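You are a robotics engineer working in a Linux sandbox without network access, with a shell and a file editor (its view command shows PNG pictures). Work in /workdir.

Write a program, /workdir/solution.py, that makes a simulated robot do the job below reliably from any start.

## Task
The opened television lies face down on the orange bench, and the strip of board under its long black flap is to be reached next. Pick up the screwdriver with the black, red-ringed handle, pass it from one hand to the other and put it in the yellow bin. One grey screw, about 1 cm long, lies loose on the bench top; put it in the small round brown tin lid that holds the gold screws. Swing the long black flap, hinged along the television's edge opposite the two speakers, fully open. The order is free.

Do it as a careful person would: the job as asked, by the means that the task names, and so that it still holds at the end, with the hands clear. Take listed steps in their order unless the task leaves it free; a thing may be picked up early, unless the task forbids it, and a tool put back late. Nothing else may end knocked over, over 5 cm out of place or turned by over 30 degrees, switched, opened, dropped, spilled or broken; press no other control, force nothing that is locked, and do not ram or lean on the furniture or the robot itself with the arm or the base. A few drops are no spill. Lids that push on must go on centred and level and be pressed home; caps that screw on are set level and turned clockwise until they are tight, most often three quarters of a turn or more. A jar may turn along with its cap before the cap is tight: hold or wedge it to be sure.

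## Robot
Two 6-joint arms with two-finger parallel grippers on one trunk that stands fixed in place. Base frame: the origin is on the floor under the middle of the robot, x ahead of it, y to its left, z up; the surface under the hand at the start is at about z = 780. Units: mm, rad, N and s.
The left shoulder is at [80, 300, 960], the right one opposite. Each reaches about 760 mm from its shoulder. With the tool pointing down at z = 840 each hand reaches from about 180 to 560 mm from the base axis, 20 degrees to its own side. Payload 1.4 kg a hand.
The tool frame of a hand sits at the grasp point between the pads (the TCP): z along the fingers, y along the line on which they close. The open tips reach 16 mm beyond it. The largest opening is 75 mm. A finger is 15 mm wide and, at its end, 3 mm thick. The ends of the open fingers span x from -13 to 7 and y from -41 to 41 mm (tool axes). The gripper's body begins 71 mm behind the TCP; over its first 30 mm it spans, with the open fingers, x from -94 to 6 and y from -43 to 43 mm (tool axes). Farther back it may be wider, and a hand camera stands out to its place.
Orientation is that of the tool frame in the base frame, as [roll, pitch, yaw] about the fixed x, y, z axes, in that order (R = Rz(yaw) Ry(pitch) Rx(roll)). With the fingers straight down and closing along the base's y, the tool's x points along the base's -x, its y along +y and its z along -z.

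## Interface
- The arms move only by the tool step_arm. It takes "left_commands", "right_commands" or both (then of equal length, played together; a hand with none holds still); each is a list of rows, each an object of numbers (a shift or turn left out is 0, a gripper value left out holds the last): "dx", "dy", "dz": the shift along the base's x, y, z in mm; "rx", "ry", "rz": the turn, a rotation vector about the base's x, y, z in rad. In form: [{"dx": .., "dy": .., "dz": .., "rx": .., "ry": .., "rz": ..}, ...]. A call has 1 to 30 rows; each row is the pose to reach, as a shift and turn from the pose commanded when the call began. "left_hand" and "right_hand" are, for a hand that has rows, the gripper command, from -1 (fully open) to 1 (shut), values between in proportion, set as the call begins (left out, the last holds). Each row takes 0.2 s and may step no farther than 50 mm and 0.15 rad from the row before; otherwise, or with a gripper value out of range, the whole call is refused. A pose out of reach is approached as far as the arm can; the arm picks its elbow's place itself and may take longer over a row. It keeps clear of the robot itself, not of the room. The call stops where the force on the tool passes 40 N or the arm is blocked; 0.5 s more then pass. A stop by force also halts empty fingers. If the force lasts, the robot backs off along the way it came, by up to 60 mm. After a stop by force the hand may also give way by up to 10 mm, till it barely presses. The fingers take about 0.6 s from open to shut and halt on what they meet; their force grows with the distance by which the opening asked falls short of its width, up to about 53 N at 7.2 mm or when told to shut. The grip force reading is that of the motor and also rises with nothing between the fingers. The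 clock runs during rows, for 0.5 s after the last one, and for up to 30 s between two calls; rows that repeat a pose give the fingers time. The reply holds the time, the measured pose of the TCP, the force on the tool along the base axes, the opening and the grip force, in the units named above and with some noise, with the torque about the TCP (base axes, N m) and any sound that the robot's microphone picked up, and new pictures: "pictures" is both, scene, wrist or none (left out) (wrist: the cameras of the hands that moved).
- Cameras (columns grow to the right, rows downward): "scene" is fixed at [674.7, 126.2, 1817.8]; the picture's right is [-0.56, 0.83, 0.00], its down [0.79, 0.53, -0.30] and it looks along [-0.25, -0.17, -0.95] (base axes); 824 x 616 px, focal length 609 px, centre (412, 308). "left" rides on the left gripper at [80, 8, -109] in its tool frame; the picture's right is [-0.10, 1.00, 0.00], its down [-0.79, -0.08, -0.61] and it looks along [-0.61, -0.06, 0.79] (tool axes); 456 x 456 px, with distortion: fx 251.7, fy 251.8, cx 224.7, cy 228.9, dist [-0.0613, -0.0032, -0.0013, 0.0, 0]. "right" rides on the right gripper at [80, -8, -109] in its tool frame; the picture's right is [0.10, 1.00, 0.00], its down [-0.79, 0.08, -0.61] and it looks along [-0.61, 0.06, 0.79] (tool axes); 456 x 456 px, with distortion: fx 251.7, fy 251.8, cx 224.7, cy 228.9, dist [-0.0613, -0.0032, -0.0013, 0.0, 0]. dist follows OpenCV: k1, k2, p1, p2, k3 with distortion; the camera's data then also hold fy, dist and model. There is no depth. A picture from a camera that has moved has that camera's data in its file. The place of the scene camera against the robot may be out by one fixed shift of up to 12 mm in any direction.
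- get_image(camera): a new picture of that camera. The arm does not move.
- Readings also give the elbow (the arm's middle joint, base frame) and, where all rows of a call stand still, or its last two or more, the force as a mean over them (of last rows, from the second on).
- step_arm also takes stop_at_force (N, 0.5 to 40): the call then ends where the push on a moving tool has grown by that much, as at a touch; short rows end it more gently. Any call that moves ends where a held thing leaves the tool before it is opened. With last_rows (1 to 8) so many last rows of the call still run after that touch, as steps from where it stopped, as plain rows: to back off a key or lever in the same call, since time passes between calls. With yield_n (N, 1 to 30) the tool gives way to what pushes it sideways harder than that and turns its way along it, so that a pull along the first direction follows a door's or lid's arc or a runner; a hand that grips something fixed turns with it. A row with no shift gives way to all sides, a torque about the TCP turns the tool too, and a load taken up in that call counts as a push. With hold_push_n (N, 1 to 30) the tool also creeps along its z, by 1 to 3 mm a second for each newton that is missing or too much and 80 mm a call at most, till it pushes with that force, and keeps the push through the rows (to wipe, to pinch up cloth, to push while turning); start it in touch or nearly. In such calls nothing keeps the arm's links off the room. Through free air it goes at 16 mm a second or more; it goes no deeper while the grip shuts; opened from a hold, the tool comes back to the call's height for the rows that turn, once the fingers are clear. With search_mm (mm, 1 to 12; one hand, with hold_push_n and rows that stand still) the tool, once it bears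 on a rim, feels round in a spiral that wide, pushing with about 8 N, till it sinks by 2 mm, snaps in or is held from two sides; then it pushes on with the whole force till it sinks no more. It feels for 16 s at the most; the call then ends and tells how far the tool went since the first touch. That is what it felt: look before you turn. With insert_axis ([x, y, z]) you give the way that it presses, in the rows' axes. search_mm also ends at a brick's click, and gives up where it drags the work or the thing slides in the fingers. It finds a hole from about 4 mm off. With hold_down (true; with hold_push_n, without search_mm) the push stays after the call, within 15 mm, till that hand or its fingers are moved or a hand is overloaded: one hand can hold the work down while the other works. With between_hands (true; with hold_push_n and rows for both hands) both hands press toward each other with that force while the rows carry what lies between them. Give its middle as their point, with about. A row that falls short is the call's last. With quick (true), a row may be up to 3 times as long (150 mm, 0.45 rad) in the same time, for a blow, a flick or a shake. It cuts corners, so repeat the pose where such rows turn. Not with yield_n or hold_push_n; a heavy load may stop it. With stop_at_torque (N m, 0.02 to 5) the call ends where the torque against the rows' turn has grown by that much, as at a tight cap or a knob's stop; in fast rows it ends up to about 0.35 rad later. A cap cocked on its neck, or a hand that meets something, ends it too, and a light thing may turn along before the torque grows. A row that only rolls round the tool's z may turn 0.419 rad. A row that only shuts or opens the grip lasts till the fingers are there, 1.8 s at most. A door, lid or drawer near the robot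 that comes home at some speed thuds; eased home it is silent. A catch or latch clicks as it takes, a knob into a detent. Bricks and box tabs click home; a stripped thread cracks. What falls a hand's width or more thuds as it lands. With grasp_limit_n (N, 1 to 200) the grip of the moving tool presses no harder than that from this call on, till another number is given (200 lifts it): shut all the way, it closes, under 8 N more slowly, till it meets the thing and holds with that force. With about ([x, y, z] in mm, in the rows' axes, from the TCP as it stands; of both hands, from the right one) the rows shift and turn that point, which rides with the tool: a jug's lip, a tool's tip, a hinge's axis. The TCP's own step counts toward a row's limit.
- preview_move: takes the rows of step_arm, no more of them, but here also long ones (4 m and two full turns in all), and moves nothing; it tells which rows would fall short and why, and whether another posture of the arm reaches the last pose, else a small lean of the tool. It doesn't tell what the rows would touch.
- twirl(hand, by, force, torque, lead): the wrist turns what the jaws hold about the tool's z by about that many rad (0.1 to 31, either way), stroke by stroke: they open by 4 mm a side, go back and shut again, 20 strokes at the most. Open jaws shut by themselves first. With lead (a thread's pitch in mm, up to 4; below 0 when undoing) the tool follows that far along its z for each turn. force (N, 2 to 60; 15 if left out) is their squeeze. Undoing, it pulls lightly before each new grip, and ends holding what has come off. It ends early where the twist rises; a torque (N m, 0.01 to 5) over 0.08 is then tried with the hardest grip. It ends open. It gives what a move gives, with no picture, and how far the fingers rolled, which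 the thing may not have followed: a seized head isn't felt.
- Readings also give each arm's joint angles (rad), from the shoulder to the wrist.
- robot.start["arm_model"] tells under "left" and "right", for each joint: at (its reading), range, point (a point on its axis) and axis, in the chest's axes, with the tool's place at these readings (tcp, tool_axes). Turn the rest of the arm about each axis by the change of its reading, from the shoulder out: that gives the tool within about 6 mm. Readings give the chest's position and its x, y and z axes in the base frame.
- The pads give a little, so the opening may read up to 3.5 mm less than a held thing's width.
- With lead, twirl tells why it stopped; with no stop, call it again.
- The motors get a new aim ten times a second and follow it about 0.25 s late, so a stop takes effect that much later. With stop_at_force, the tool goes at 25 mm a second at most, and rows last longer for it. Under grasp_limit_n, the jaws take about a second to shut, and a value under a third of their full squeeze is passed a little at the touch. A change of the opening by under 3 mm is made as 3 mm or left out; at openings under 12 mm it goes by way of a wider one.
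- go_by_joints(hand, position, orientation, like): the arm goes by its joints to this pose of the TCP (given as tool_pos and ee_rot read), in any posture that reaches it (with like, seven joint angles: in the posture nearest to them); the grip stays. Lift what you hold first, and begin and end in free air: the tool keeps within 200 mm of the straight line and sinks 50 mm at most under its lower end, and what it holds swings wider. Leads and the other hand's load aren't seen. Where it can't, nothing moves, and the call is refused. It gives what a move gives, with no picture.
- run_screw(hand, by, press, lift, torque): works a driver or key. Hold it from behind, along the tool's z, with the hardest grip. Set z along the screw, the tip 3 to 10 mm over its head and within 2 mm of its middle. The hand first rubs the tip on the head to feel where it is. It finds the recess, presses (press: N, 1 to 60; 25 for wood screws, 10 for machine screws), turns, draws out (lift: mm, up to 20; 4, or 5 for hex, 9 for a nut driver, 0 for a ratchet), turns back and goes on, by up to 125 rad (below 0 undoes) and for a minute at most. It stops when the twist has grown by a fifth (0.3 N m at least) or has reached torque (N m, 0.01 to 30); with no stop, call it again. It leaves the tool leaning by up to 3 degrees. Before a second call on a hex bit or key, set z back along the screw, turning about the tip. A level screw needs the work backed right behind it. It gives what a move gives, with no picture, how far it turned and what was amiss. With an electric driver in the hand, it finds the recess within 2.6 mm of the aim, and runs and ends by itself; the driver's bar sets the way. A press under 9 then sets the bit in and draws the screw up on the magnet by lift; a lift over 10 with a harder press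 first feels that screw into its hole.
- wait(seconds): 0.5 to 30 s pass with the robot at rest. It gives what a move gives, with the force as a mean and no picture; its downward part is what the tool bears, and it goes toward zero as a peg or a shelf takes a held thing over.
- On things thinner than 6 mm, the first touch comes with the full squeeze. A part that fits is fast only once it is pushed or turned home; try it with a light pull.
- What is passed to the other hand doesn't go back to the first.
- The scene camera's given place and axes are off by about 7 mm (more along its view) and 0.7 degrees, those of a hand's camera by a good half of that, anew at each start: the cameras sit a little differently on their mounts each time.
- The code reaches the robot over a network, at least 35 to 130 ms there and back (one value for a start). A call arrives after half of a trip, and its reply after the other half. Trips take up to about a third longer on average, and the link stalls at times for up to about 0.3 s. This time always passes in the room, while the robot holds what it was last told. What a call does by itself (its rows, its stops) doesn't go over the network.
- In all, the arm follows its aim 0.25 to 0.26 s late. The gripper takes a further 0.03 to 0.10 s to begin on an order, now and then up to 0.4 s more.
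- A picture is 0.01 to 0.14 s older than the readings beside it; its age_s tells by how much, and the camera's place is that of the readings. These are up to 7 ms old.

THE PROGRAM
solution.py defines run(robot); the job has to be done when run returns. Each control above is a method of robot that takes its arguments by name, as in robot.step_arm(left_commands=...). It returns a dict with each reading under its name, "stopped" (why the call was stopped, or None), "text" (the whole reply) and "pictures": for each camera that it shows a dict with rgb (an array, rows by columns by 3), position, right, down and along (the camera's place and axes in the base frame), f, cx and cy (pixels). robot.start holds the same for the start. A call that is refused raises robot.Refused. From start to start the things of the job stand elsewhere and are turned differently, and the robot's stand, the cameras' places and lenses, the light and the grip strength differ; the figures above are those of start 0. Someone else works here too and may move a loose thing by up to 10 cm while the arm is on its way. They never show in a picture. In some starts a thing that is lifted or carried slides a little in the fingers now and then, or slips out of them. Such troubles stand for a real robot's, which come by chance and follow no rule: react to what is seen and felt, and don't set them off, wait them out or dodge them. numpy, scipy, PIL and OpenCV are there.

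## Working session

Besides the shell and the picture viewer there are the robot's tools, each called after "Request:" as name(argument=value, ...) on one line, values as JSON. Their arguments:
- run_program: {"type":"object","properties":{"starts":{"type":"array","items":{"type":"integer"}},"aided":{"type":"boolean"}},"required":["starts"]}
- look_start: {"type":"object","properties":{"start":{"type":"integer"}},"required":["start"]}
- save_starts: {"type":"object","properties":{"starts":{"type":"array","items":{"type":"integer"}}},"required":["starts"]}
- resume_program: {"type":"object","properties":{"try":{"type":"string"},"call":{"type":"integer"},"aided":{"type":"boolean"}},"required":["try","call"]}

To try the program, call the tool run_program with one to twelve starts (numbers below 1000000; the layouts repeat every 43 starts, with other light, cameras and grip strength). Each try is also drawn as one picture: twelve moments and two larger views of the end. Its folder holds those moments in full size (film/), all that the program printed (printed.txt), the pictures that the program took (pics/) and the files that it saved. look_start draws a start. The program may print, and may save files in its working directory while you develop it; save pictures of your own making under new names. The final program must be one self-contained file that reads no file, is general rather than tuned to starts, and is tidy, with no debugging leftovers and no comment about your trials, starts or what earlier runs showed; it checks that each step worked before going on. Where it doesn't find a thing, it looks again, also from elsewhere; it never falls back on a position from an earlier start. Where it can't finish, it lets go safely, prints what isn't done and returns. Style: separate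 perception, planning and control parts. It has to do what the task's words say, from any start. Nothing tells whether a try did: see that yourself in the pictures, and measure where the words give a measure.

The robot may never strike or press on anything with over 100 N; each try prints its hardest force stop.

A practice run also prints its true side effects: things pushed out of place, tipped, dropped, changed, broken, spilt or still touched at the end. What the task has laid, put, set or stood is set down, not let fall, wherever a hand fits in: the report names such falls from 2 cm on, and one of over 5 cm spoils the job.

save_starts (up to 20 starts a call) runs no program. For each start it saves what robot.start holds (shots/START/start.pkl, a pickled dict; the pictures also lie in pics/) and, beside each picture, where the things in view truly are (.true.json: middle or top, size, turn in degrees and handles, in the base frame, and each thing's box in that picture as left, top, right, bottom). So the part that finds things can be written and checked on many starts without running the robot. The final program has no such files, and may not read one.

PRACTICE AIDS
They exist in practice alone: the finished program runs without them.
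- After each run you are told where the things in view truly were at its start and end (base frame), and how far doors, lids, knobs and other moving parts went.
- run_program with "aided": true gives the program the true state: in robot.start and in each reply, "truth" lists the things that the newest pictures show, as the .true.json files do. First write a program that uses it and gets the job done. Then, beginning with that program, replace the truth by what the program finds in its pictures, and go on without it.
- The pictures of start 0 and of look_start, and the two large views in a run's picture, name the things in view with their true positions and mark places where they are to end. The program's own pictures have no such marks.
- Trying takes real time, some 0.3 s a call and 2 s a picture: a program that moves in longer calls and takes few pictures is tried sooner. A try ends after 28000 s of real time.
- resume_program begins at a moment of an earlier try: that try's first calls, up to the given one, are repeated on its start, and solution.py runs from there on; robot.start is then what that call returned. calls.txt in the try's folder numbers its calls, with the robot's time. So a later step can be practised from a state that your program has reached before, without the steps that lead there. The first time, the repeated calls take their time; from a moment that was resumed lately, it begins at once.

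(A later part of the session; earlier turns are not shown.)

Request:
run_program(starts=[0,10,16,5,11,24])

```text
start 0: the program ran to its end; ended at 290 s after 178 calls; force stops 0; side effects: none; picture: runs/019_start0/film.png
truly, at the start (base frame, mm): black cross-head screwdriver middle [387.0, 86.0, 807.0], turned -150.0 degrees; salvage bin middle [442.0, -310.0, 817.0], turned 153.0 degrees; spare screw middle [450.0, -56.0, 784.0], turned -144.0 degrees; tin lid middle [368.0, -142.0, 784.0], turned -66.0 degrees; source board cover middle [588.0, 311.0, 808.0], turned to -0.0 degrees (shut 0.0, open 130.0); key lead plug middle [384.0, 339.0, 808.0], turned 169.0 degrees; backlight lead plug middle [405.0, 341.0, 808.0], turned 170.0 degrees; main board middle [411.0, 253.0, 812.0], turned 170.0 degrees; board screw middle [456.0, 305.0, 805.0], turned -85.0 degrees; speaker lead plug middle [346.0, 335.0, 808.0], turned 170.0 degrees; board screw middle [337.0, 288.0, 804.0], turned -85.0 degrees; opened television middle [440.0, 303.0, 801.0], turned -85.0 degrees; television bezel middle [433.0, 302.0, 789.0], turned -85.0 degrees; right speaker lead middle [327.0, 282.0, 803.0]; tape over the leads middle [395.0, 370.0, 800.0], its own corners [[360.0, 354.0, 799.0], [434.0, 370.0, 799.0], [431.0, 386.0, 799.0], [356.0, 370.0, 799.0]], 100% lying open; key lead middle [338.0, 346.0, 802.0]
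truly, at the end (base frame, mm): black cross-head screwdriver middle [429.0, -377.0, 790.0], turned -115.0 degrees; salvage bin middle [429.0, -386.0, 817.0], turned 153.0 degrees; tin lid middle [368.0, -142.0, 784.0], turned -66.0 degrees; source board cover middle [621.0, 315.0, 813.0], turned to 130.0 degrees (shut 0.0, open 130.0); left speaker middle [280.0, 406.0, 813.0], turned -85.0 degrees; backlight lead middle [362.0, 468.0, 801.0]; left speaker lead middle [316.0, 363.0, 806.0]; tape on the backlight lead middle [373.0, 501.0, 799.0], its own corners [[341.0, 482.0, 799.0], [409.0, 504.0, 799.0], [404.0, 520.0, 799.0], [336.0, 499.0, 799.0]], 100% lying open; key lead middle [340.0, 348.0, 802.0]; speaker lead plug middle [349.0, 336.0, 808.0], turned 169.0 degrees; tape over the leads middle [398.0, 371.0, 800.0], its own corners [[362.0, 355.0, 799.0], [437.0, 371.0, 799.0], [434.0, 387.0, 799.0], [359.0, 371.0, 799.0]], 100% lying open; key lead plug middle [387.0, 340.0, 808.0], turned 168.0 degrees; tape on the bracket middle [303.0, 294.0, 801.0], its own corners [[290.0, 333.0, 801.0], [297.0, 253.0, 801.0], [315.0, 254.0, 801.0], [308.0, 334.0, 801.0]], 100% lying open; key and sensor board middle [271.0, 288.0, 795.0], turned -85.0 degrees; backlight lead plug middle [408.0, 342.0, 808.0], turned 169.0 degrees; right speaker lead middle [329.0, 284.0, 803.0]
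truly, parts that move: source board cover turns from 0 (shut) to 130 (open) degrees: -0 at the start, -0 to 130 on the way, 130 at the end
5] lowest 781.3320647610038
opening 4.7
release [ 361.1 -147.6  789. ] [ 0.  0. -1.] -153.16551112531226 808.0
lid [ 358.1 -150.1  781. ] 0.5208968 4.3
lid [ 358.1 -149.4  781. ] 0.5172301 4.3
at [0.9 0.4 0.5]
grey in lid 0.329
sd [441.9 111.4 808.7] -151.49745744017622 grasp [428.1 104.8 804.3] [ 0.1  0.2 -1. ] -153.2512408982697
  seen [441.7 110.9 809.7] -151.0628554710362 -1.2718493519364473
  seen [441.8 110.7 809.6] -151.35381369530484 -2.269840217308375
    held back [1.3 0.7 1.2 0.3 0.1]
  at [ 0.3 -0.3  0.8]
  clasp [-15.5   0.2  15.1] 17.6
  inspect 17.6 [-15.5   0.   15.1] (array([-15.5,  -0.7,  14.2]), array([56.6,  1.8, -8.9]), (array([1, 2, 3]), array([0.6, 0.2, 0.3]), 2.9))
handover [460.4  74.  845.4] [ 0.2 -0.8 -0.6] [ 0.4  0.7 -0.5] 845.3841639471241
  inspect 17.6 [-15.5  -0.7  14.2] (array([-15.7,  -2. ,  14.1]), array([56.6,  2.3, -8.7]), (array([1, 2, 3]), array([1.2, 0.7, 0.1]), 1.8))
  offered [475.1  78.7 844.5] (array([-2.9, -0.3,  1.1]), array([-57.3,   1.7,   0.8]), (array([0, 1, 2, 3]), array([1.3, 1.1, 0.4, 0.4]), 5.1))
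  offered [472.2  78.4 845.6] (array([-2.1, -0.4,  1.5]), array([-57.3,   1.9,  -0.5]), (array([1, 2, 3]), array([0.3, 0.7, 0.3]), 3.7))
  offered [470.1  78.  847.1] (array([-1.2,  0.2,  1.4]), array([-57.3,   1.5,  -1.5]), (array([1, 2, 3]), array([0.4, 0.9, 0.3]), 2.7))
  clasp [-66.    0.3  35.4] 14.8
  inspect 14.8 [-66.    0.   35.4] (array([-63.6,   1. ,  34.4]), array([ 52.3,  -0.2, -23.3]), (array([0, 1, 2, 3]), array([1.1, 1. , 0.9, 0.4]), 3.8))
release [ 414.1 -397.9  783.4] [ 0.2  0.4 -0.9] -118.4083641684205 9.525407595519363
  inspect 14.8 [-63.6   1.   34.4] (array([-61.5,  -1.7,  33.4]), array([ 51.9,   1.5, -24.2]), (array([0, 1, 2, 3]), array([3.4, 0.8, 0.8, 0.4]), 5.3))
bin [ 413.9 -396.6  780. ] 61.77330909709483 [ 414.1 -395.6  780. ] 61.755482747282336 0.6590695476034774 0.7947874069213867
release [ 414.6 -394.3  782.2] [ 0.2  0.4 -0.9] -116.77749322968975 9.289025884277901
    held back [ 0.5  1.1 -0.   0.4]
set down [-0.  -0.3  5. ] [ 444.5 -339.   797.7]
lies [ 75.8   7.2   9.1 -53.1   2.   10.2]
flap [613.7 307.1 804. ] [611.3 305.9 804. ] -> [604.  304.9 804. ] 4.049041494307946 0.4133614892145853 0.7569443583488464
    held back [ 0.4  1.1  0.7  1.5  0.7  0.1 -0.2]
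level 0.2778710891575429 [-56.    0.2  -3.7]
in [-40.9  -0.3   2.9] [-3.1 -0.8  1.9]
arc 4/23 9/21 21/22 32/22 48/22 64/23 79/24 93/24 105/24 117/25 132/26 136/24 142/22 146/21 150/21 150/23 152/25
flap seen 183 0.0
Done.

start 10: the program ran to its end; ended at 318 s after 185 calls; force stops 0; side effects: none; picture: runs/019_start10/film.png
truly, at the start (base frame, mm): black cross-head screwdriver middle [437.0, 86.0, 807.0], turned -150.0 degrees; salvage bin middle [459.0, -364.0, 817.0], turned -4.0 degrees; spare screw middle [366.0, -76.0, 784.0], turned -145.0 degrees; tin lid middle [567.0, -151.0, 784.0], turned 169.0 degrees; source board cover middle [638.0, 311.0, 808.0], turned to -0.0 degrees (shut 0.0, open 130.0); board screw middle [387.0, 288.0, 804.0], turned -85.0 degrees; speaker lead plug middle [396.0, 335.0, 808.0], turned 170.0 degrees; right speaker lead middle [377.0, 282.0, 803.0]; key lead plug middle [434.0, 339.0, 808.0], turned 169.0 degrees; key lead middle [388.0, 346.0, 802.0]; tape on the bracket middle [350.0, 292.0, 801.0], its own corners [[338.0, 331.0, 801.0], [345.0, 251.0, 801.0], [363.0, 253.0, 801.0], [355.0, 333.0, 801.0]], 100% lying open; backlight lead plug middle [455.0, 341.0, 808.0], turned 170.0 degrees; left speaker lead middle [364.0, 362.0, 806.0]; main board middle [461.0, 253.0, 812.0], turned 170.0 degrees; tape over the leads middle [445.0, 370.0, 800.0], its own corners [[410.0, 354.0, 799.0], [484.0, 370.0, 799.0], [481.0, 386.0, 799.0], [406.0, 370.0, 799.0]], 100% lying open; key and sensor board middle [319.0, 286.0, 795.0], turned -85.0 degrees
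truly, at the end (base frame, mm): black cross-head screwdriver middle [456.0, -434.0, 790.0], turned 88.0 degrees; salvage bin middle [465.0, -428.0, 817.0], turned 1.0 degrees; tin lid middle [567.0, -151.0, 784.0], turned 169.0 degrees; source board cover middle [670.0, 314.0, 813.0], turned to 130.0 degrees (shut 0.0, open 130.0); left speaker middle [329.0, 405.0, 813.0], turned -85.0 degrees; left speaker lead middle [365.0, 363.0, 806.0]; backlight lead middle [411.0, 468.0, 801.0]; tape on the backlight lead middle [422.0, 501.0, 799.0], its own corners [[390.0, 482.0, 799.0], [458.0, 504.0, 799.0], [453.0, 520.0, 799.0], [385.0, 498.0, 799.0]], 100% lying open; key lead middle [389.0, 347.0, 802.0]; speaker lead plug middle [397.0, 336.0, 808.0], turned 169.0 degrees; tape on the bracket middle [352.0, 293.0, 801.0], its own corners [[339.0, 332.0, 801.0], [346.0, 252.0, 801.0], [364.0, 254.0, 801.0], [357.0, 334.0, 801.0]], 100% lying open; key and sensor board middle [320.0, 287.0, 795.0], turned -85.0 degrees; key lead plug middle [435.0, 340.0, 808.0], turned 169.0 degrees; tape over the leads middle [447.0, 371.0, 800.0], its own corners [[411.0, 355.0, 799.0], [486.0, 370.0, 799.0], [483.0, 387.0, 799.0], [408.0, 371.0, 799.0]], 100% lying open; right speaker lead middle [378.0, 283.0, 803.0]; television bezel middle [484.0, 303.0, 789.0], turned -85.0 degrees
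truly, parts that move: source board cover turns from 0 (shut) to 130 (open) degrees: -0 at the start, -0 to 130 on the way, 130 at the end
 0. ]
in tool [-0.2  0.3 13.7] lowest 782.6469453300264
opening 4.5
release [ 574.4 -139.1  792.3] [ 0.3  0.2 -0.9] 178.73504814620892 808.0
lid [ 574.4 -140.1  781. ] 0.7212932 4.5
lid [ 574.4 -140.1  781. ] 0.69629836 4.5
at [-1.2  0.1 -0. ]
grey in lid 0.296
sd [497.5 130.5 808.8] -148.69634615782135 grasp [484.4 123.1 803.3] [ 0.1  0.2 -1. ] -149.57679317361934
  seen [496.7 130.2 810.4] -148.37283697849963 -1.5015462320801296
  seen [496.7 130.4 810. ] -148.32554199898473 -2.3536004215926196
  at [-0.  -0.4  0.2]
  clasp [-15.9   0.4  13.5] 17.3
  inspect 17.3 [-15.9   0.   13.5] (array([-17.4,   0.2,  12.5]), array([56.7,  0.3, -8.2]), (array([1, 2, 3]), array([0.1, 0.2, 0.2]), 2.9))
handover [511.1  91.  844.9] [ 0.1 -0.8 -0.6] [ 0.4  0.7 -0.5] 844.8661013329896
  inspect 17.3 [-17.4   0.2  12.5] (array([-17.3,  -1.5,  12. ]), array([56.7,  0.9, -7.9]), (array([1, 2, 3]), array([0.9, 0.3, 0.1]), 2.5))
  offered [527.7  97.  848.2] (array([-5.3,  1.1,  3.1]), array([-57.3,   1.4,  -0.9]), (array([0, 1, 2, 3]), array([0.1, 0.2, 0.3, 0.3]), 7.4))
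  offered [522.3  98.2 851.3] (array([-2.1, -1. , -0.6]), array([-57.3,   2. ,  -0.7]), (array([0, 1, 2, 3]), array([0.1, 0.2, 0.4, 0.2]), 3.0))
  offered [520.2  97.2 850.7] (array([-1.8, -0.7,  0.9]), array([-57.2,   2.3,  -1.2]), (array([1, 2, 3]), array([0.5, 1. , 0.3]), 2.6))
  clasp [-64.7  -1.3  34.8] 14.4
  inspect 14.4 [-64.7  -0.   34.8] (array([-63.8,  -0.3,  34.7]), array([ 52.8,   0.7, -22.3]), (array([0, 1, 2, 3]), array([0.7, 0.6, 1.1, 1. ]), 1.6))
release [ 475.4 -418.4  784.8] [ 0.  -0.4 -0.9] 93.28703153642 9.666685929251349
  inspect 14.4 [-63.8  -0.3  34.7] (array([-64.3,   0.6,  34.5]), array([ 52.8,  -0. , -22.2]), (array([1, 2, 3]), array([0.3, 0.7, 0.5]), 1.6))
bin [ 475.9 -419.9  780. ] -87.37602146055418 [ 477.3 -421.4  780. ] -87.89380557881803 0.467166210910172 0.7851048111915588
release [ 476.7 -419.5  784.6] [ 0.  -0.4 -0.9] 92.07264950243083 9.997741284347631
    held back [1.4 0.2 0.7 0.8 0.7 0.1 0. ]
set down [-1.2 -0.8  2.7] [ 478.3 -486.6  795.4]
lies [ 73.2 -11.4   9.3 -55.6  -4.9   9.9]
flap [659.5 330.9 804. ] [657.5 331.4 804. ] -> [650.  335.4 804. ] 6.7271917557873335 0.39405659790842423 0.7465276718139648
    held back [ 0.1  1.6  0.6  1.2  0.2  0.1 -0.2]
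level 0.35336401011625185 [-58.4  -0.4  -3.6]
in [-40.9  -1.2   2.6] [-4.1 -1.1  1.2]
arc 6/23 10/22 19/22 32/22 49/22 63/24 79/24 92/24 104/24 118/25 131/26 135/24 139/24 147/21 148/22 148/22
flap seen 183 0.0
Done.

start 16: the program ran to its end; ended at 296 s after 177 calls; force stops 0; side effects: none; picture: runs/019_start16/film.png
truly, at the start (base frame, mm): black cross-head screwdriver middle [437.0, 86.0, 807.0], turned -150.0 degrees; salvage bin middle [518.0, -364.0, 817.0], turned -169.0 degrees; tin lid middle [558.0, -208.0, 784.0], turned -172.0 degrees; source board cover middle [638.0, 311.0, 808.0], turned to -0.0 degrees (shut 0.0, open 130.0); board screw middle [387.0, 288.0, 804.0], turned -85.0 degrees; speaker lead plug middle [396.0, 335.0, 808.0], turned 170.0 degrees; right speaker lead middle [377.0, 282.0, 803.0]; key lead plug middle [434.0, 339.0, 808.0], turned 169.0 degrees; tape on the bracket middle [350.0, 292.0, 801.0], its own corners [[338.0, 331.0, 801.0], [345.0, 251.0, 801.0], [363.0, 253.0, 801.0], [355.0, 333.0, 801.0]], 100% lying open; key lead middle [388.0, 346.0, 802.0]; left speaker lead middle [364.0, 362.0, 806.0]; backlight lead plug middle [455.0, 341.0, 808.0], turned 170.0 degrees; main board middle [461.0, 253.0, 812.0], turned 170.0 degrees; key and sensor board middle [319.0, 286.0, 795.0], turned -85.0 degrees; tape over the leads middle [445.0, 370.0, 800.0], its own corners [[410.0, 354.0, 799.0], [484.0, 370.0, 799.0], [481.0, 386.0, 799.0], [406.0, 370.0, 799.0]], 100% lying open; board screw middle [395.0, 203.0, 804.0], turned -85.0 degrees
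truly, at the end (base frame, mm): black cross-head screwdriver middle [519.0, -379.0, 790.0], turned 98.0 degrees; salvage bin middle [518.0, -364.0, 817.0], turned -169.0 degrees; tin lid middle [558.0, -208.0, 784.0], turned -172.0 degrees; source board cover middle [670.0, 315.0, 813.0], turned to 130.0 degrees (shut 0.0, open 130.0); left speaker middle [329.0, 405.0, 813.0], turned -85.0 degrees; left speaker lead middle [365.0, 363.0, 806.0]; backlight lead middle [411.0, 467.0, 801.0]; tape on the backlight lead middle [421.0, 501.0, 799.0], its own corners [[390.0, 482.0, 799.0], [458.0, 503.0, 799.0], [453.0, 520.0, 799.0], [385.0, 498.0, 799.0]], 100% lying open; key lead middle [389.0, 347.0, 802.0]; key and sensor board middle [320.0, 287.0, 795.0], turned -85.0 degrees; tape on the bracket middle [352.0, 293.0, 801.0], its own corners [[339.0, 332.0, 801.0], [346.0, 252.0, 801.0], [364.0, 254.0, 801.0], [357.0, 334.0, 801.0]], 100% lying open; tape over the leads middle [447.0, 371.0, 800.0], its own corners [[411.0, 354.0, 799.0], [486.0, 370.0, 799.0], [483.0, 387.0, 799.0], [408.0, 371.0, 799.0]], 100% lying open; right speaker lead middle [378.0, 283.0, 803.0]; television bezel middle [484.0, 303.0, 789.0], turned -85.0 degrees; main board middle [462.0, 254.0, 812.0], turned 169.0 degrees; opened television middle [492.0, 304.0, 801.0], turned -85.0 degrees
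truly, parts that move: source board cover turns from 0 (shut) to 130 (open) degrees: -0 at the start, -0 to 130 on the way, 130 at the end
.5] lowest 780.2666218210459
opening 4.3
release [ 565.5 -211.4  791.2] [ 0.3  0.1 -0.9] -170.06220505952652 808.0
lid [ 564.9 -213.3  781. ] 0.659891 4.3
lid [ 564.9 -213.2  781. ] 0.6624738 4.3
at [ 0.8 -0.7  0. ]
grey in lid 0.209
sd [505.2 115.4 808.8] -150.7643847968814 grasp [492.3 108.6 803.4] [ 0.2  0.2 -1. ] -152.10218778122314
  seen [504.4 115.7 810.1] -149.88422482575632 -1.3666198319127723
  seen [505.  115.6 809.7] -150.0115964284933 -2.29168298401609
  at [-0.5 -0.6  0.6]
  clasp [-16.    0.1  15.3] 17.2
  inspect 17.2 [-16.    0.   15.3] (array([-16.5,   0.1,  13.4]), array([ 55.9,   0.7, -12.7]), (array([1, 2, 3]), array([0.3, 0.3, 0.3]), 3.5))
handover [514.9  73.7 844.7] [ 0.2 -0.8 -0.6] [ 0.4  0.7 -0.5] 844.6623324642263
  inspect 17.2 [-16.5   0.1  13.4] (array([-15.8,  -2.1,  12.4]), array([ 55.8,   1.8, -13.1]), (array([1, 2, 3]), array([1.3, 0.5, 0.2]), 3.5))
  offered [531.   78.8 848.7] (array([-6. , -0.8,  1. ]), array([-57.2,   3.2,   0.6]), (array([0, 1, 2, 3]), array([0.9, 0.7, 0.4, 0.4]), 8.7))
  offered [525.   78.1 849.7] (array([-1.8, -1.3,  1.8]), array([-57.2,   3.5,  -0.4]), (array([1, 2, 3]), array([0. , 0.3, 0.2]), 3.7))
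  offered [523.2  76.8 851.5] (array([-2.5, -0.2,  0. ]), array([-57.2,   3.2,  -0.2]), (array([0, 1, 2, 3]), array([1. , 0.4, 1.4, 0.7]), 2.8))
  clasp [-64.7  -1.7  34.3] 14.5
  inspect 14.5 [-64.7  -0.   34.3] (array([-62.3,  -0.1,  33.5]), array([ 52.7,   0.1, -22.5]), (array([0, 1, 2, 3]), array([4.1, 1.9, 1.5, 1. ]), 3.3))
release [ 526.4 -372.7  784.2] [ 0.1 -0.4 -0.9] 100.53540448490993 10.347627469193196
  inspect 14.5 [-62.3  -0.1  33.5] (array([-61.3,  -1.1,  32.6]), array([ 52.5,   0.5, -22.9]), (array([0, 1, 2, 3]), array([0.6, 1.1, 2.1, 0.4]), 2.2))
bin [ 526.3 -372.5  780. ] -79.53216203743932 [ 525.9 -372.4  780. ] -79.40360917287913 0.48368842062431017 0.7740152478218079
release [ 526.8 -373.9  783.3] [ 0.1 -0.4 -0.9] 101.12528038186669 10.038033426549893
    held back [ 0.9  1.2  0.2  0.5  0.7 -0.   0. ]
set down [ 0.9 -1.8  5.1] [ 538.4 -437.5  798.4]
lies [ 80.9  -5.5   9.4 -48.    0.3   9.7]
flap [666.5 310.4 804. ] [667.7 309.9 804. ] -> [665.1 309.8 804. ] 4.984203725936912 0.47164357382733874 0.7708332538604736
    held back [ 1.4  0.4  1.4  0.1  0.2  0.8 -0.   0. ]
level 0.4147028632406773 [-58.   -0.   -3.6]
in [-41.2  -0.9   2.5] [-5.4  0.6  1.8]
arc 5/22 8/22 18/22 30/22 41/22 62/24 76/25 91/24 103/23 115/26 129/25 137/21 143/20 149/19 151/19 151/22
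flap seen 183 0.0
Done.

start 5: the program ran to its end; ended at 288 s after 180 calls; force stops 0; side effects: none; picture: runs/019_start5/film.png
truly, at the start (base frame, mm): black cross-head screwdriver middle [387.0, -14.0, 807.0], turned -150.0 degrees; salvage bin middle [408.0, -446.0, 817.0], turned 38.0 degrees; spare screw middle [399.0, -139.0, 784.0], turned -49.0 degrees; tin lid middle [412.0, -237.0, 784.0], turned -71.0 degrees; source board cover middle [588.0, 211.0, 808.0], turned to -0.0 degrees (shut 0.0, open 130.0); tape over the leads middle [395.0, 270.0, 800.0], its own corners [[360.0, 254.0, 799.0], [434.0, 270.0, 799.0], [431.0, 286.0, 799.0], [356.0, 270.0, 799.0]], 100% lying open; backlight lead plug middle [405.0, 241.0, 808.0], turned 170.0 degrees; key lead plug middle [384.0, 239.0, 808.0], turned 169.0 degrees; speaker lead plug middle [346.0, 235.0, 808.0], turned 170.0 degrees; spare screw middle [419.0, -246.0, 786.0], turned 63.0 degrees; backlight lead middle [359.0, 367.0, 801.0]; key lead middle [338.0, 246.0, 802.0]; spare screw middle [401.0, -230.0, 786.0], turned 24.0 degrees; left speaker lead middle [314.0, 262.0, 806.0]; spare screw middle [416.0, -225.0, 786.0], turned 3.0 degrees; tape on the backlight lead middle [370.0, 400.0, 799.0], its own corners [[338.0, 381.0, 799.0], [406.0, 403.0, 799.0], [401.0, 419.0, 799.0], [333.0, 397.0, 799.0]], 100% lying open
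truly, at the end (base frame, mm): black cross-head screwdriver middle [413.0, -458.0, 790.0], turned 125.0 degrees; salvage bin middle [408.0, -447.0, 817.0], turned 38.0 degrees; spare screw middle [413.0, -239.0, 788.0], turned -59.0 degrees; tin lid middle [412.0, -238.0, 784.0], turned -71.0 degrees; source board cover middle [620.0, 214.0, 813.0], turned to 130.0 degrees (shut 0.0, open 130.0); tape on the backlight lead middle [372.0, 401.0, 799.0], its own corners [[340.0, 382.0, 799.0], [408.0, 403.0, 799.0], [403.0, 420.0, 799.0], [335.0, 398.0, 799.0]], 100% lying open; backlight lead middle [361.0, 368.0, 801.0]; left speaker middle [279.0, 305.0, 813.0], turned -85.0 degrees; left speaker lead middle [315.0, 263.0, 806.0]; key lead middle [339.0, 247.0, 802.0]; tape over the leads middle [397.0, 271.0, 800.0], its own corners [[361.0, 255.0, 799.0], [436.0, 270.0, 799.0], [432.0, 287.0, 799.0], [358.0, 271.0, 799.0]], 100% lying open; speaker lead plug middle [347.0, 236.0, 808.0], turned 169.0 degrees; key lead plug middle [385.0, 239.0, 808.0], turned 168.0 degrees; tape on the bracket middle [301.0, 193.0, 801.0], its own corners [[289.0, 232.0, 801.0], [296.0, 152.0, 801.0], [314.0, 154.0, 801.0], [307.0, 234.0, 801.0]], 100% lying open; key and sensor board middle [270.0, 187.0, 795.0], turned -85.0 degrees; shielded inverter board middle [366.0, 651.0, 727.0], turned 178.0 degrees
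truly, parts that move: source board cover turns from 0 (shut) to 130 (open) degrees: -0 at the start, -0 to 130 on the way, 130 at the end
1.3] lowest 780.2579192099691
opening 4.4
release [ 409.9 -230.1  789. ] [ 0.  0. -1.] -168.72155218019785 808.0
lid [ 409.9 -230.7  781. ] 0.65465504 4.4
lid [ 409.9 -230.7  781. ] 0.6308811 4.4
at [ 0.1 -0.   0. ]
grey in lid 0.301
sd [439.2  26.1 808.8] -149.31547258402455 grasp [426.4  19.1 803.4] [ 0.2  0.2 -1. ] -150.65327556836627
  seen [439.   26.3 808.3] -148.8429676314744 -0.9890142635359882
  seen [439.6  26.2 808.4] -148.98301295280578 -2.05127729290936
  at [ 0.6 -0.3  0.2]
  clasp [-15.1   0.5  14.7] 17.3
  inspect 17.3 [-15.1   0.   14.7] (array([-16.3,   0. ,  13.9]), array([ 56.1,   0.8, -11.5]), (array([1, 2, 3]), array([0.1, 0.2, 0.3]), 4.3))
handover [457.2 -16.7 845.2] [ 0.2 -0.8 -0.6] [ 0.4  0.7 -0.5] 845.169066794168
  inspect 17.3 [-16.3   0.   13.9] (array([-16.2,  -2. ,  13.2]), array([ 56.2,   1.8, -11.2]), (array([1, 2, 3]), array([1.2, 0.4, 0.1]), 3.1))
  offered [469.7 -10.8 847. ] (array([-6.2, -0.9, -3.3]), array([-57.2,   2.9,   1.6]), (array([0, 1, 2, 3]), array([1.1, 1. , 0.3, 0.3]), 10.1))
  offered [463.6 -11.7 843.7] (array([-2.4,  0.8,  1.3]), array([-57.2,   2.7,   1. ]), (array([0, 1, 2, 3]), array([0.4, 0.2, 0.7, 0.4]), 3.3))
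  offered [461.2 -10.9 845. ] (array([0.9, 0.1, 1.2]), array([-57.2,   3.7,  -0.4]), (array([1, 2, 3]), array([0.5, 1.2, 0.5]), 2.9))
  clasp [-66.2  -2.9  33.8] 14.4
  inspect 14.4 [-66.2  -0.   33.8] (array([-63. ,  -0.9,  32.2]), array([ 52.6,   0.9, -22.6]), (array([0, 1, 2, 3]), array([1. , 1.6, 1.5, 1.1]), 5.2))
release [ 408.9 -439.1  782.6] [ 0.3 -0.3 -0.9] 129.9898862992601 9.435738056067025
  inspect 14.4 [-63.   -0.9  32.2] (array([-57.6,  -3.6,  34.9]), array([ 50.2,   2.5, -27.5]), (array([0, 1, 2, 3]), array([1.2, 1.1, 1.4, 0.4]), 11.6))
bin [ 408.9 -438.8  780. ] -50.91827688696865 [ 409.3 -438.6  780. ] -50.205278448869656 0.5110661627601129 0.7788522839546204
release [ 413.2 -441.7  781.5] [ 0.3 -0.4 -0.9] 132.3257247932414 8.949410149052145
    held back [ 1.1  1.   1.   0.5  0.4  0.1 -0.1]
set down [ 1.8 -1.3  3. ] [ 452.1 -489.5  796.4]
lies [ 78.7  -5.6   9.2 -50.3  -1.   10. ]
flap [603.9 223.1 804. ] [598.9 224.6 804. ] -> [592.9 226.2 804. ] 6.354754804714595 0.4268038609335991 0.749186098575592
    held back [ 0.7  1.3  1.   0.8  0.8  0.6  0.  -0.1]
level 0.015942561118095 [-57.3   0.7  -4. ]
in [-41.7   0.4   3.2] [-3.  -0.3  0.3]
arc 5/23 10/22 22/22 35/23 50/22 65/23 79/24 94/24 106/23 120/25 130/24 135/23 140/21 149/19 154/19 154/21 154/21
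flap seen 183 0.0
Done.

start 11: the program ran to its end; ended at 308 s after 188 calls; force stops 0; side effects: none; picture: runs/019_start11/film.png
truly, at the start (base frame, mm): black cross-head screwdriver middle [487.0, 86.0, 807.0], turned -150.0 degrees; salvage bin middle [474.0, -310.0, 817.0], turned 154.0 degrees; spare screw middle [417.0, -76.0, 784.0], turned 178.0 degrees; tin lid middle [554.0, -142.0, 784.0], turned -5.0 degrees; source board cover middle [688.0, 311.0, 808.0], turned to -0.0 degrees (shut 0.0, open 130.0); tape on the bracket middle [400.0, 292.0, 801.0], its own corners [[388.0, 331.0, 801.0], [395.0, 251.0, 801.0], [413.0, 253.0, 801.0], [405.0, 333.0, 801.0]], 100% lying open; right speaker lead middle [427.0, 282.0, 803.0]; board screw middle [437.0, 288.0, 804.0], turned -85.0 degrees; speaker lead plug middle [446.0, 335.0, 808.0], turned 170.0 degrees; left speaker lead middle [414.0, 362.0, 806.0]; key and sensor board middle [369.0, 286.0, 795.0], turned -85.0 degrees; key lead middle [438.0, 346.0, 802.0]; key lead plug middle [484.0, 339.0, 808.0], turned 169.0 degrees; left speaker middle [377.0, 404.0, 813.0], turned -85.0 degrees; backlight lead plug middle [505.0, 341.0, 808.0], turned 170.0 degrees; board screw middle [445.0, 203.0, 804.0], turned -85.0 degrees
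truly, at the end (base frame, mm): black cross-head screwdriver middle [477.0, -304.0, 790.0], turned -118.0 degrees; salvage bin middle [472.0, -308.0, 817.0], turned 153.0 degrees; tin lid middle [554.0, -141.0, 784.0], turned -5.0 degrees; source board cover middle [721.0, 315.0, 813.0], turned to 130.0 degrees (shut 0.0, open 130.0); left speaker middle [380.0, 405.0, 813.0], turned -85.0 degrees; left speaker lead middle [416.0, 363.0, 806.0]; backlight lead middle [462.0, 468.0, 801.0]; key lead middle [440.0, 348.0, 802.0]; tape on the backlight lead middle [472.0, 501.0, 799.0], its own corners [[441.0, 482.0, 799.0], [509.0, 504.0, 799.0], [504.0, 520.0, 799.0], [436.0, 499.0, 799.0]], 100% lying open; key and sensor board middle [371.0, 287.0, 795.0], turned -85.0 degrees; speaker lead plug middle [448.0, 336.0, 808.0], turned 169.0 degrees; tape on the bracket middle [402.0, 293.0, 801.0], its own corners [[389.0, 332.0, 801.0], [397.0, 253.0, 801.0], [415.0, 254.0, 801.0], [407.0, 334.0, 801.0]], 100% lying open; right speaker lead middle [428.0, 284.0, 803.0]; key lead plug middle [486.0, 340.0, 808.0], turned 168.0 degrees; tape over the leads middle [497.0, 371.0, 800.0], its own corners [[462.0, 355.0, 799.0], [536.0, 371.0, 799.0], [533.0, 387.0, 799.0], [458.0, 371.0, 799.0]], 100% lying open; backlight lead plug middle [507.0, 342.0, 808.0], turned 168.0 degrees
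truly, parts that move: source board cover turns from 0 (shut) to 130 (open) degrees: -0 at the start, -0 to 130 on the way, 130 at the end
owest 782.2420472076298
opening 4.4
release [ 552.3 -125.8  791.2] [ 0.3  0.  -0.9] -175.51737061121364 808.0
lid [ 551.9 -126.3  781. ] 0.7126404 4.4
lid [ 551.1 -126.3  781. ] 0.7157929 4.4
at [-1.6 -0.5  0.2]
grey in lid 0.322
sd [536.5 134.6 808.8] -148.54308118315288 grasp [524.3 127.1 802.4] [ 0.2  0.1 -1. ] -148.54308118315288
  seen [536.  134.1 810.3] -148.1703701693334 -1.6536472614194295
  seen [536.4 134.3 810.1] -148.23219112852618 -2.5161442102082843
  at [0.3 0.5 0.4]
  clasp [-14.8  -0.3  13.8] 17.2
  inspect 17.2 [-14.8  -0.   13.8] (array([-14.9,   0.1,  13. ]), array([ 55.5,  -0.1, -14.1]), (array([1, 2, 3]), array([0.1, 0.1, 0. ]), 1.2))
handover [546.9  89.8 844.3] [ 0.2 -0.8 -0.6] [ 0.4  0.7 -0.5] 844.3180960344928
  inspect 17.2 [-14.9   0.1  13. ] (array([-14.8,  -2. ,  12.3]), array([ 55.6,   0.9, -13.9]), (array([1, 2, 3]), array([1.5, 0.5, 0.1]), 3.1))
  offered [561.   96.7 848.3] (array([-3. , -0.1,  0.9]), array([-57.3,   1.9,   0.4]), (array([0, 1, 2, 3]), array([0.5, 0.5, 0.2, 0.2]), 5.3))
  offered [558.   96.5 849.2] (array([-2.1, -0.8,  1.8]), array([-57.2,   2.4,  -0.4]), (array([1, 2, 3]), array([0.2, 0.5, 0.3]), 3.8))
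  offered [555.9  95.7 851. ] (array([-1.5,  0.4,  1.1]), array([-57.2,   2.3,  -1.1]), (array([1, 2, 3]), array([0.3, 0.6, 0.2]), 2.6))
  clasp [-64.8  -1.   34.7] 14.3
  inspect 14.3 [-64.8  -0.   34.7] (array([-64.7,   0.5,  35.6]), array([ 52.8,   0.2, -22.4]), (array([0, 1, 2, 3]), array([1.3, 1.4, 1.2, 0.8]), 1.7))
release [ 474.1 -308.1  785.3] [ 0.2  0.4 -0.9] -113.787504318508 9.789113490190731
  inspect 14.3 [-64.7   0.5  35.6] (array([-64.7,  -1.4,  34.6]), array([ 53. ,   0.9, -21.8]), (array([1, 2, 3]), array([0.4, 1. , 0.5]), 3.0))
bin [ 474.5 -305.3  780. ] -113.97484377938443 [ 475.9 -297.3  780. ] 64.9037756922952 0.5533175638419291 0.8535418510437012
release [ 474.5 -299.3  785.1] [ 0.2  0.3 -0.9] -114.19743404931255 10.502991470197696
    held back [ 1.8  0.6  0.3  0.4  0.4  1.   0.8  0.2 -0. ]
set down [1.4 0.3 0.6] [ 504.4 -238.5  793.7]
lies [ 75.6  -0.5   9.2 -53.4   0.6  10.1]
flap [688.  333.3 804. ] [690.8 336.3 804. ] -> [689.  336.7 804. ] 7.042480990128509 0.4617413444329329 0.7465276718139648
    held back [ 1.3  0.7  1.2  1.7  0.7  0.  -0.3]
level 0.38821799195375206 [-55.8  -0.1  -3.6]
in [-39.1  -0.9   3.1] [-5.7 -0.5  2.7]
arc 3/23 5/23 19/22 34/22 50/23 64/23 76/24 90/24 102/25 116/25 130/26 135/23 141/22 145/21 149/22 153/21 155/21 156/21 155/22
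flap seen 183 0.0
Done.

start 24: the program ran to its end; ended at 375 s after 224 calls; force stops 0; side effects: none; picture: runs/019_start24/film.png
truly, at the start (base frame, mm): black cross-head screwdriver middle [437.0, 86.0, 807.0], turned -150.0 degrees; salvage bin middle [437.0, -390.0, 817.0], turned -166.0 degrees; spare screw middle [370.0, -103.0, 784.0], turned -77.0 degrees; tin lid middle [557.0, -139.0, 784.0], turned 117.0 degrees; source board cover middle [638.0, 311.0, 808.0], turned to -0.0 degrees (shut 0.0, open 130.0); board screw middle [387.0, 288.0, 804.0], turned -85.0 degrees; speaker lead plug middle [396.0, 335.0, 808.0], turned 170.0 degrees; right speaker lead middle [377.0, 282.0, 803.0]; key lead plug middle [434.0, 339.0, 808.0], turned 169.0 degrees; key lead middle [388.0, 346.0, 802.0]; tape on the bracket middle [350.0, 292.0, 801.0], its own corners [[338.0, 331.0, 801.0], [345.0, 251.0, 801.0], [363.0, 253.0, 801.0], [355.0, 333.0, 801.0]], 100% lying open; backlight lead plug middle [455.0, 341.0, 808.0], turned 170.0 degrees; left speaker lead middle [364.0, 362.0, 806.0]; main board middle [461.0, 253.0, 812.0], turned 170.0 degrees; tape over the leads middle [445.0, 370.0, 800.0], its own corners [[410.0, 354.0, 799.0], [484.0, 370.0, 799.0], [481.0, 386.0, 799.0], [406.0, 370.0, 799.0]], 100% lying open; key and sensor board middle [319.0, 286.0, 795.0], turned -85.0 degrees
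truly, at the end (base frame, mm): black cross-head screwdriver middle [446.0, -400.0, 790.0], turned 102.0 degrees; salvage bin middle [435.0, -392.0, 817.0], turned -166.0 degrees; tin lid middle [557.0, -138.0, 784.0], turned 117.0 degrees; source board cover middle [670.0, 314.0, 813.0], turned to 130.0 degrees (shut 0.0, open 130.0); left speaker middle [329.0, 405.0, 813.0], turned -85.0 degrees; left speaker lead middle [365.0, 363.0, 806.0]; backlight lead middle [411.0, 468.0, 801.0]; tape on the backlight lead middle [422.0, 501.0, 799.0], its own corners [[390.0, 482.0, 799.0], [458.0, 503.0, 799.0], [453.0, 520.0, 799.0], [385.0, 498.0, 799.0]], 100% lying open; key lead middle [389.0, 347.0, 802.0]; tape on the bracket middle [351.0, 293.0, 801.0], its own corners [[339.0, 332.0, 801.0], [346.0, 252.0, 801.0], [364.0, 254.0, 801.0], [357.0, 334.0, 801.0]], 100% lying open; key and sensor board middle [320.0, 287.0, 795.0], turned -85.0 degrees; tape over the leads middle [447.0, 371.0, 800.0], its own corners [[411.0, 355.0, 799.0], [486.0, 370.0, 799.0], [483.0, 387.0, 799.0], [408.0, 371.0, 799.0]], 100% lying open; right speaker lead middle [378.0, 283.0, 803.0]; television bezel middle [484.0, 303.0, 789.0], turned -85.0 degrees; main board middle [462.0, 254.0, 812.0], turned 169.0 degrees; opened television middle [491.0, 304.0, 801.0], turned -85.0 degrees
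truly, parts that move: source board cover turns from 0 (shut) to 130 (open) degrees: -0 at the start, -0 to 130 on the way, 130 at the end
), (array([1, 2, 3]), array([0.5, 1.2, 0.4]), 3.7))
  clasp [-65.9  -1.7  33.7] 14.4
  inspect 14.4 [-65.9  -0.   33.7] (array([-64.2,  -1.2,  33.4]), array([ 52.8,   0.7, -22.2]), (array([0, 1, 2, 3]), array([1.2, 1.8, 1.8, 1.2]), 3.3))
release [ 425.  -392.   783.7] [ 0.1 -0.4 -0.9] 104.71397115463454 10.196381164764215
  inspect 14.4 [-64.2  -1.2  33.4] (array([-62.5,  -1.2,  32. ]), array([ 52.4,   1. , -23.2]), (array([0, 1, 2, 3]), array([1.9, 0.9, 1.2, 0.5]), 3.2))
bin [ 425.  -393.4  780. ] 103.97400508294866 [ 427.  -392.9  780. ] 102.35346330038189 0.33171018210207215 0.7833290100097656
release [ 426.4 -393.2  781.9] [ 0.1 -0.4 -0.9] 104.63497623968414 9.5596784828565
  inspect 14.4 [-62.5  -1.2  32. ] (array([-62.3,  -0.6,  31.5]), array([ 52.5,   0.5, -23. ]), (array([1, 2, 3]), array([0.5, 0.9, 0.4]), 1.2))
bin [ 426.2 -392.3  780. ] 103.64214209998035 [ 426.7 -393.   780. ] 103.17025800398598 0.34046711600573526 0.7749212384223938
release [ 426.1 -393.4  781.7] [ 0.1 -0.4 -0.9] 104.18392985848068 9.809517355061288
  inspect 14.4 [-62.3  -0.6  31.5] (array([-60. ,  -0.9,  31.1]), array([ 51.9,   0.7, -24.3]), (array([0, 1, 2, 3]), array([1. , 0.5, 1.2, 0.5]), 3.6))
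bin [ 425.8 -392.2  780. ] 103.65083990924511 [ 426.6 -392.4  780. ] 103.425619156606 0.3337438298079289 0.7745826840400696
Trouble: the bin is not where it was seen
  inspect 14.4 [-60.   -0.9  31.1] (array([-63.8,  -3. ,  34.8]), array([ 52.3,   1.9, -23.3]), (array([1, 2, 3]), array([0.1, 2.3, 0.7]), 7.1))
release [ 423.6 -391.7  783.6] [ 0.1 -0.4 -0.9] 106.37057710360119 9.756814062160673
  inspect 14.4 [-63.8  -3.   34.8] (array([-62. ,  -1.6,  33.3]), array([ 52. ,   1.4, -24.1]), (array([0, 1, 2, 3]), array([0.8, 1.2, 1.4, 0.7]), 3.6))
bin [ 423.2 -393.4  780. ] 104.43765419614527 [ 426.3 -392.4  780. ] 103.0652183823275 0.36194542130516 0.7759098410606384
release [ 426.5 -393.4  782.1] [ 0.1 -0.4 -0.9] 104.46365812760816 9.223630854020124
    held back [1.3 0.6 1.2 0.2 0.3 0.6 0.4 0.1 0. ]
set down [ 2.9 -0.1  2.5] [ 443.7 -455.2  796. ]
lies [-79.3  -5.4   9.4  49.7  -7.7   9.8]
flap [646.6 313.7 804. ] [645.8 311.6 804. ] -> [643.8 313.9 804. ] 5.186402375050229 0.5256013786143426 0.7673611044883728
    held back [0.4 1.5 0.7 0.7 1.8 0.9 0.3 0. ]
level -0.2854893254482249 [-56.3  -0.6  -4.3]
in [-41.2  -0.7   3.9] [-3.7 -0.4  1.8]
arc 3/21 6/22 15/23 26/23 39/22 52/23 75/26 89/25 100/23 113/24 127/25 130/24 133/24 137/22 148/20 150/20 150/22 151/22
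flap seen 183 0.0
Done.
```

```bash
cd /workdir && cat dev/d15.py; cat dev/lidpics.py; cat dev/lidtop.py; cat dev/rec.py; ls runs/019_start24/pics | tail -60 | tr '\n' ' '
```

```text
import sys,pickle; sys.path.insert(0,'/workdir/dev')
import core
from core import *
from rec import Replay
np.set_printoptions(precision=2,suppress=True,linewidth=200,legacy='1.25')
core.note=lambda *a:None
r=Replay(f'/workdir/runs/{sys.argv[1]}/log.pkl'); orig=Bin.fit; got=[]
def fit(self,views,guesses):
    s=orig(self,views,guesses); print(r.i,[v.camera for v in views],s.pose.p,round(s.pose.yaw/DEG,1),round(s.clarity,2),round(s.seen,2))
    got.append((views,s))
    if len(views)==2: raise r.End()
    return s
Bin.fit=fit
try: core.run(r)
except r.End: pass
Bin.fit=orig
views,s=got[-1]; ims=[]
for v,g in [(got[0][0][0],got[0][1]),(views[1],got[-2][1]),(views[0],s)]:
    own=Bin().fit([v],[s.pose]); print(v.camera,own.pose.p,own.pose.yaw/DEG,own.clarity,own.seen)
    c=v.project(s.pose.p); k=3 if v.camera=='scene' else 1; im=cv2.resize(v.rgb[...,::-1],None,fx=k,fy=k,interpolation=cv2.INTER_CUBIC)
    for P,col in ((g.pose,(0,0,255)),(own.pose,(255,0,0))):
        cv2.polylines(im,[cv2.convexHull(np.int32((v.project(P.apply(Bin.corners))+.5)*k))],True,col,1)
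    if k>1:
        x,y=np.int32(c*k); im=cv2.copyMakeBorder(im,228,228,228,228,0)[y:y+456,x:x+456]
    ims.append(im)
cv2.imwrite('/workdir/v/m.png',np.hstack(ims))
"montage of the close right-hand pictures of the screw step"
import sys,pickle,cv2,numpy as np,glob
rows=[]
for d in sorted(sum([glob.glob('/workdir/runs/'+a) for a in sys.argv[1:]],[])):
    s,log=pickle.load(open(d+'/log.pkl','rb')); I=[]; z=999; op=75
    for n,k,o in log:
        if 'right_tool_pos' in o: z=o['right_tool_pos'][2]; op=o['right_opening']
        if n=='get_image' and k['camera']=='right' and z<865 and (op<12 or 17<op<23):
            im=cv2.resize(np.array(o['pictures']['right']['rgb'])[70:250,140:320,::-1],None,fx=1.2,fy=1.2,interpolation=cv2.INTER_CUBIC)
            cv2.putText(im,f"{d.split('start')[1]} z{z:.0f} o{op:.0f}",(3,14),0,.45,(255,255,255)); I.append(im)
    I=I[-7:]
    if I: rows.append(np.hstack(I+[I[0]*0]*(7-len(I))))
cv2.imwrite('/workdir/v/m.png',np.vstack(rows))
"top views of the lid from each close picture"
import sys,pickle,glob; sys.path.insert(0,'/workdir/dev')
from core import *
rows=[]
for d in sorted(sum([glob.glob('/workdir/runs/'+a) for a in sys.argv[1:]],[])):
    s,log=pickle.load(open(d+'/log.pkl','rb')); I=[]; z=999; op=75
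    for n,k,o in log:
        if 'right_tool_pos' in o: z=o['right_tool_pos'][2]; op=o['right_opening']
        if n=='get_image' and k['camera']=='right' and z<925 and op<12:
            v=View('right',o['pictures']['right']); p=Lid.find(v)
            if p is None: continue
            im=v.sample(v.rgb,Area.around(p,30,.25).points(784))[:,:,::-1].astype(float); im=np.uint8(np.clip(im*90/np.median(im[60:180,60:180]),0,255))
            im=np.ascontiguousarray(im); cv2.putText(im,f"{d.split('start')[1]} z{z:.0f} o{op:.0f}",(3,14),0,.45,(255,255,255)); I.append(im)
    if I: rows+= [I[0],I[-1]]
while len(rows)%6: rows.append(rows[0]*0)
cv2.imwrite('/workdir/v/m.png',np.vstack([np.hstack(rows[i:i+6]) for i in range(0,len(rows),6)]))
import pickle, time, traceback
class Rec:
    "records every call, for offline replay"
    def __init__(s,robot):
        s._r=robot; s.start=robot.start; s.Refused=robot.Refused; s.log=[]
    def __getattr__(s,n):
        f=getattr(s._r,n)
        def g(**k):
            o=f(**k); s.log.append((n,k,o)); return o
        return g
    def save(s): pickle.dump((s.start,s.log),open('log.pkl','wb'))
class Replay:
    class Refused(Exception): pass
    class End(BaseException): pass
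        s.start,s.log=pickle.load(open(path,'rb')); s.i=0
    def __getattr__(s,n):
        def g(**k):
            if s.i>=len(s.log): raise s.End()
            m,kk,o=s.log[s.i]
            if m!=n: print('replay diverged at',s.i,n,m); raise s.End()
            s.i+=1; return o
        return g
148_right.json 148_right.png 150_right.json 150_right.png 151_right.json 151_right.png 152_scene.json 152_scene.png 153_scene.json 153_scene.png 155_right.json 155_right.png 157_right.json 157_right.png 160_right.json 160_right.png 162_right.json 162_right.png 164_right.json 164_right.png 165_right.json 165_right.png 166_scene.json 166_scene.png 167_scene.json 167_scene.png 169_right.json 169_right.png 171_right.json 171_right.png 174_right.json 174_right.png 176_right.json 176_right.png 177_right.json 177_right.png 178_scene.json 178_scene.png 180_right.json 180_right.png 181_right.json 181_right.png 182_scene.json 182_scene.png 197_right.json 197_right.png 199_scene.json 199_scene.png 201_left.json 201_left.png 203_left.json 203_left.png 208_left.json 208_left.png 218_left.json 218_left.png 224_left.json 224_left.png 254_left.json 254_left.png 
```

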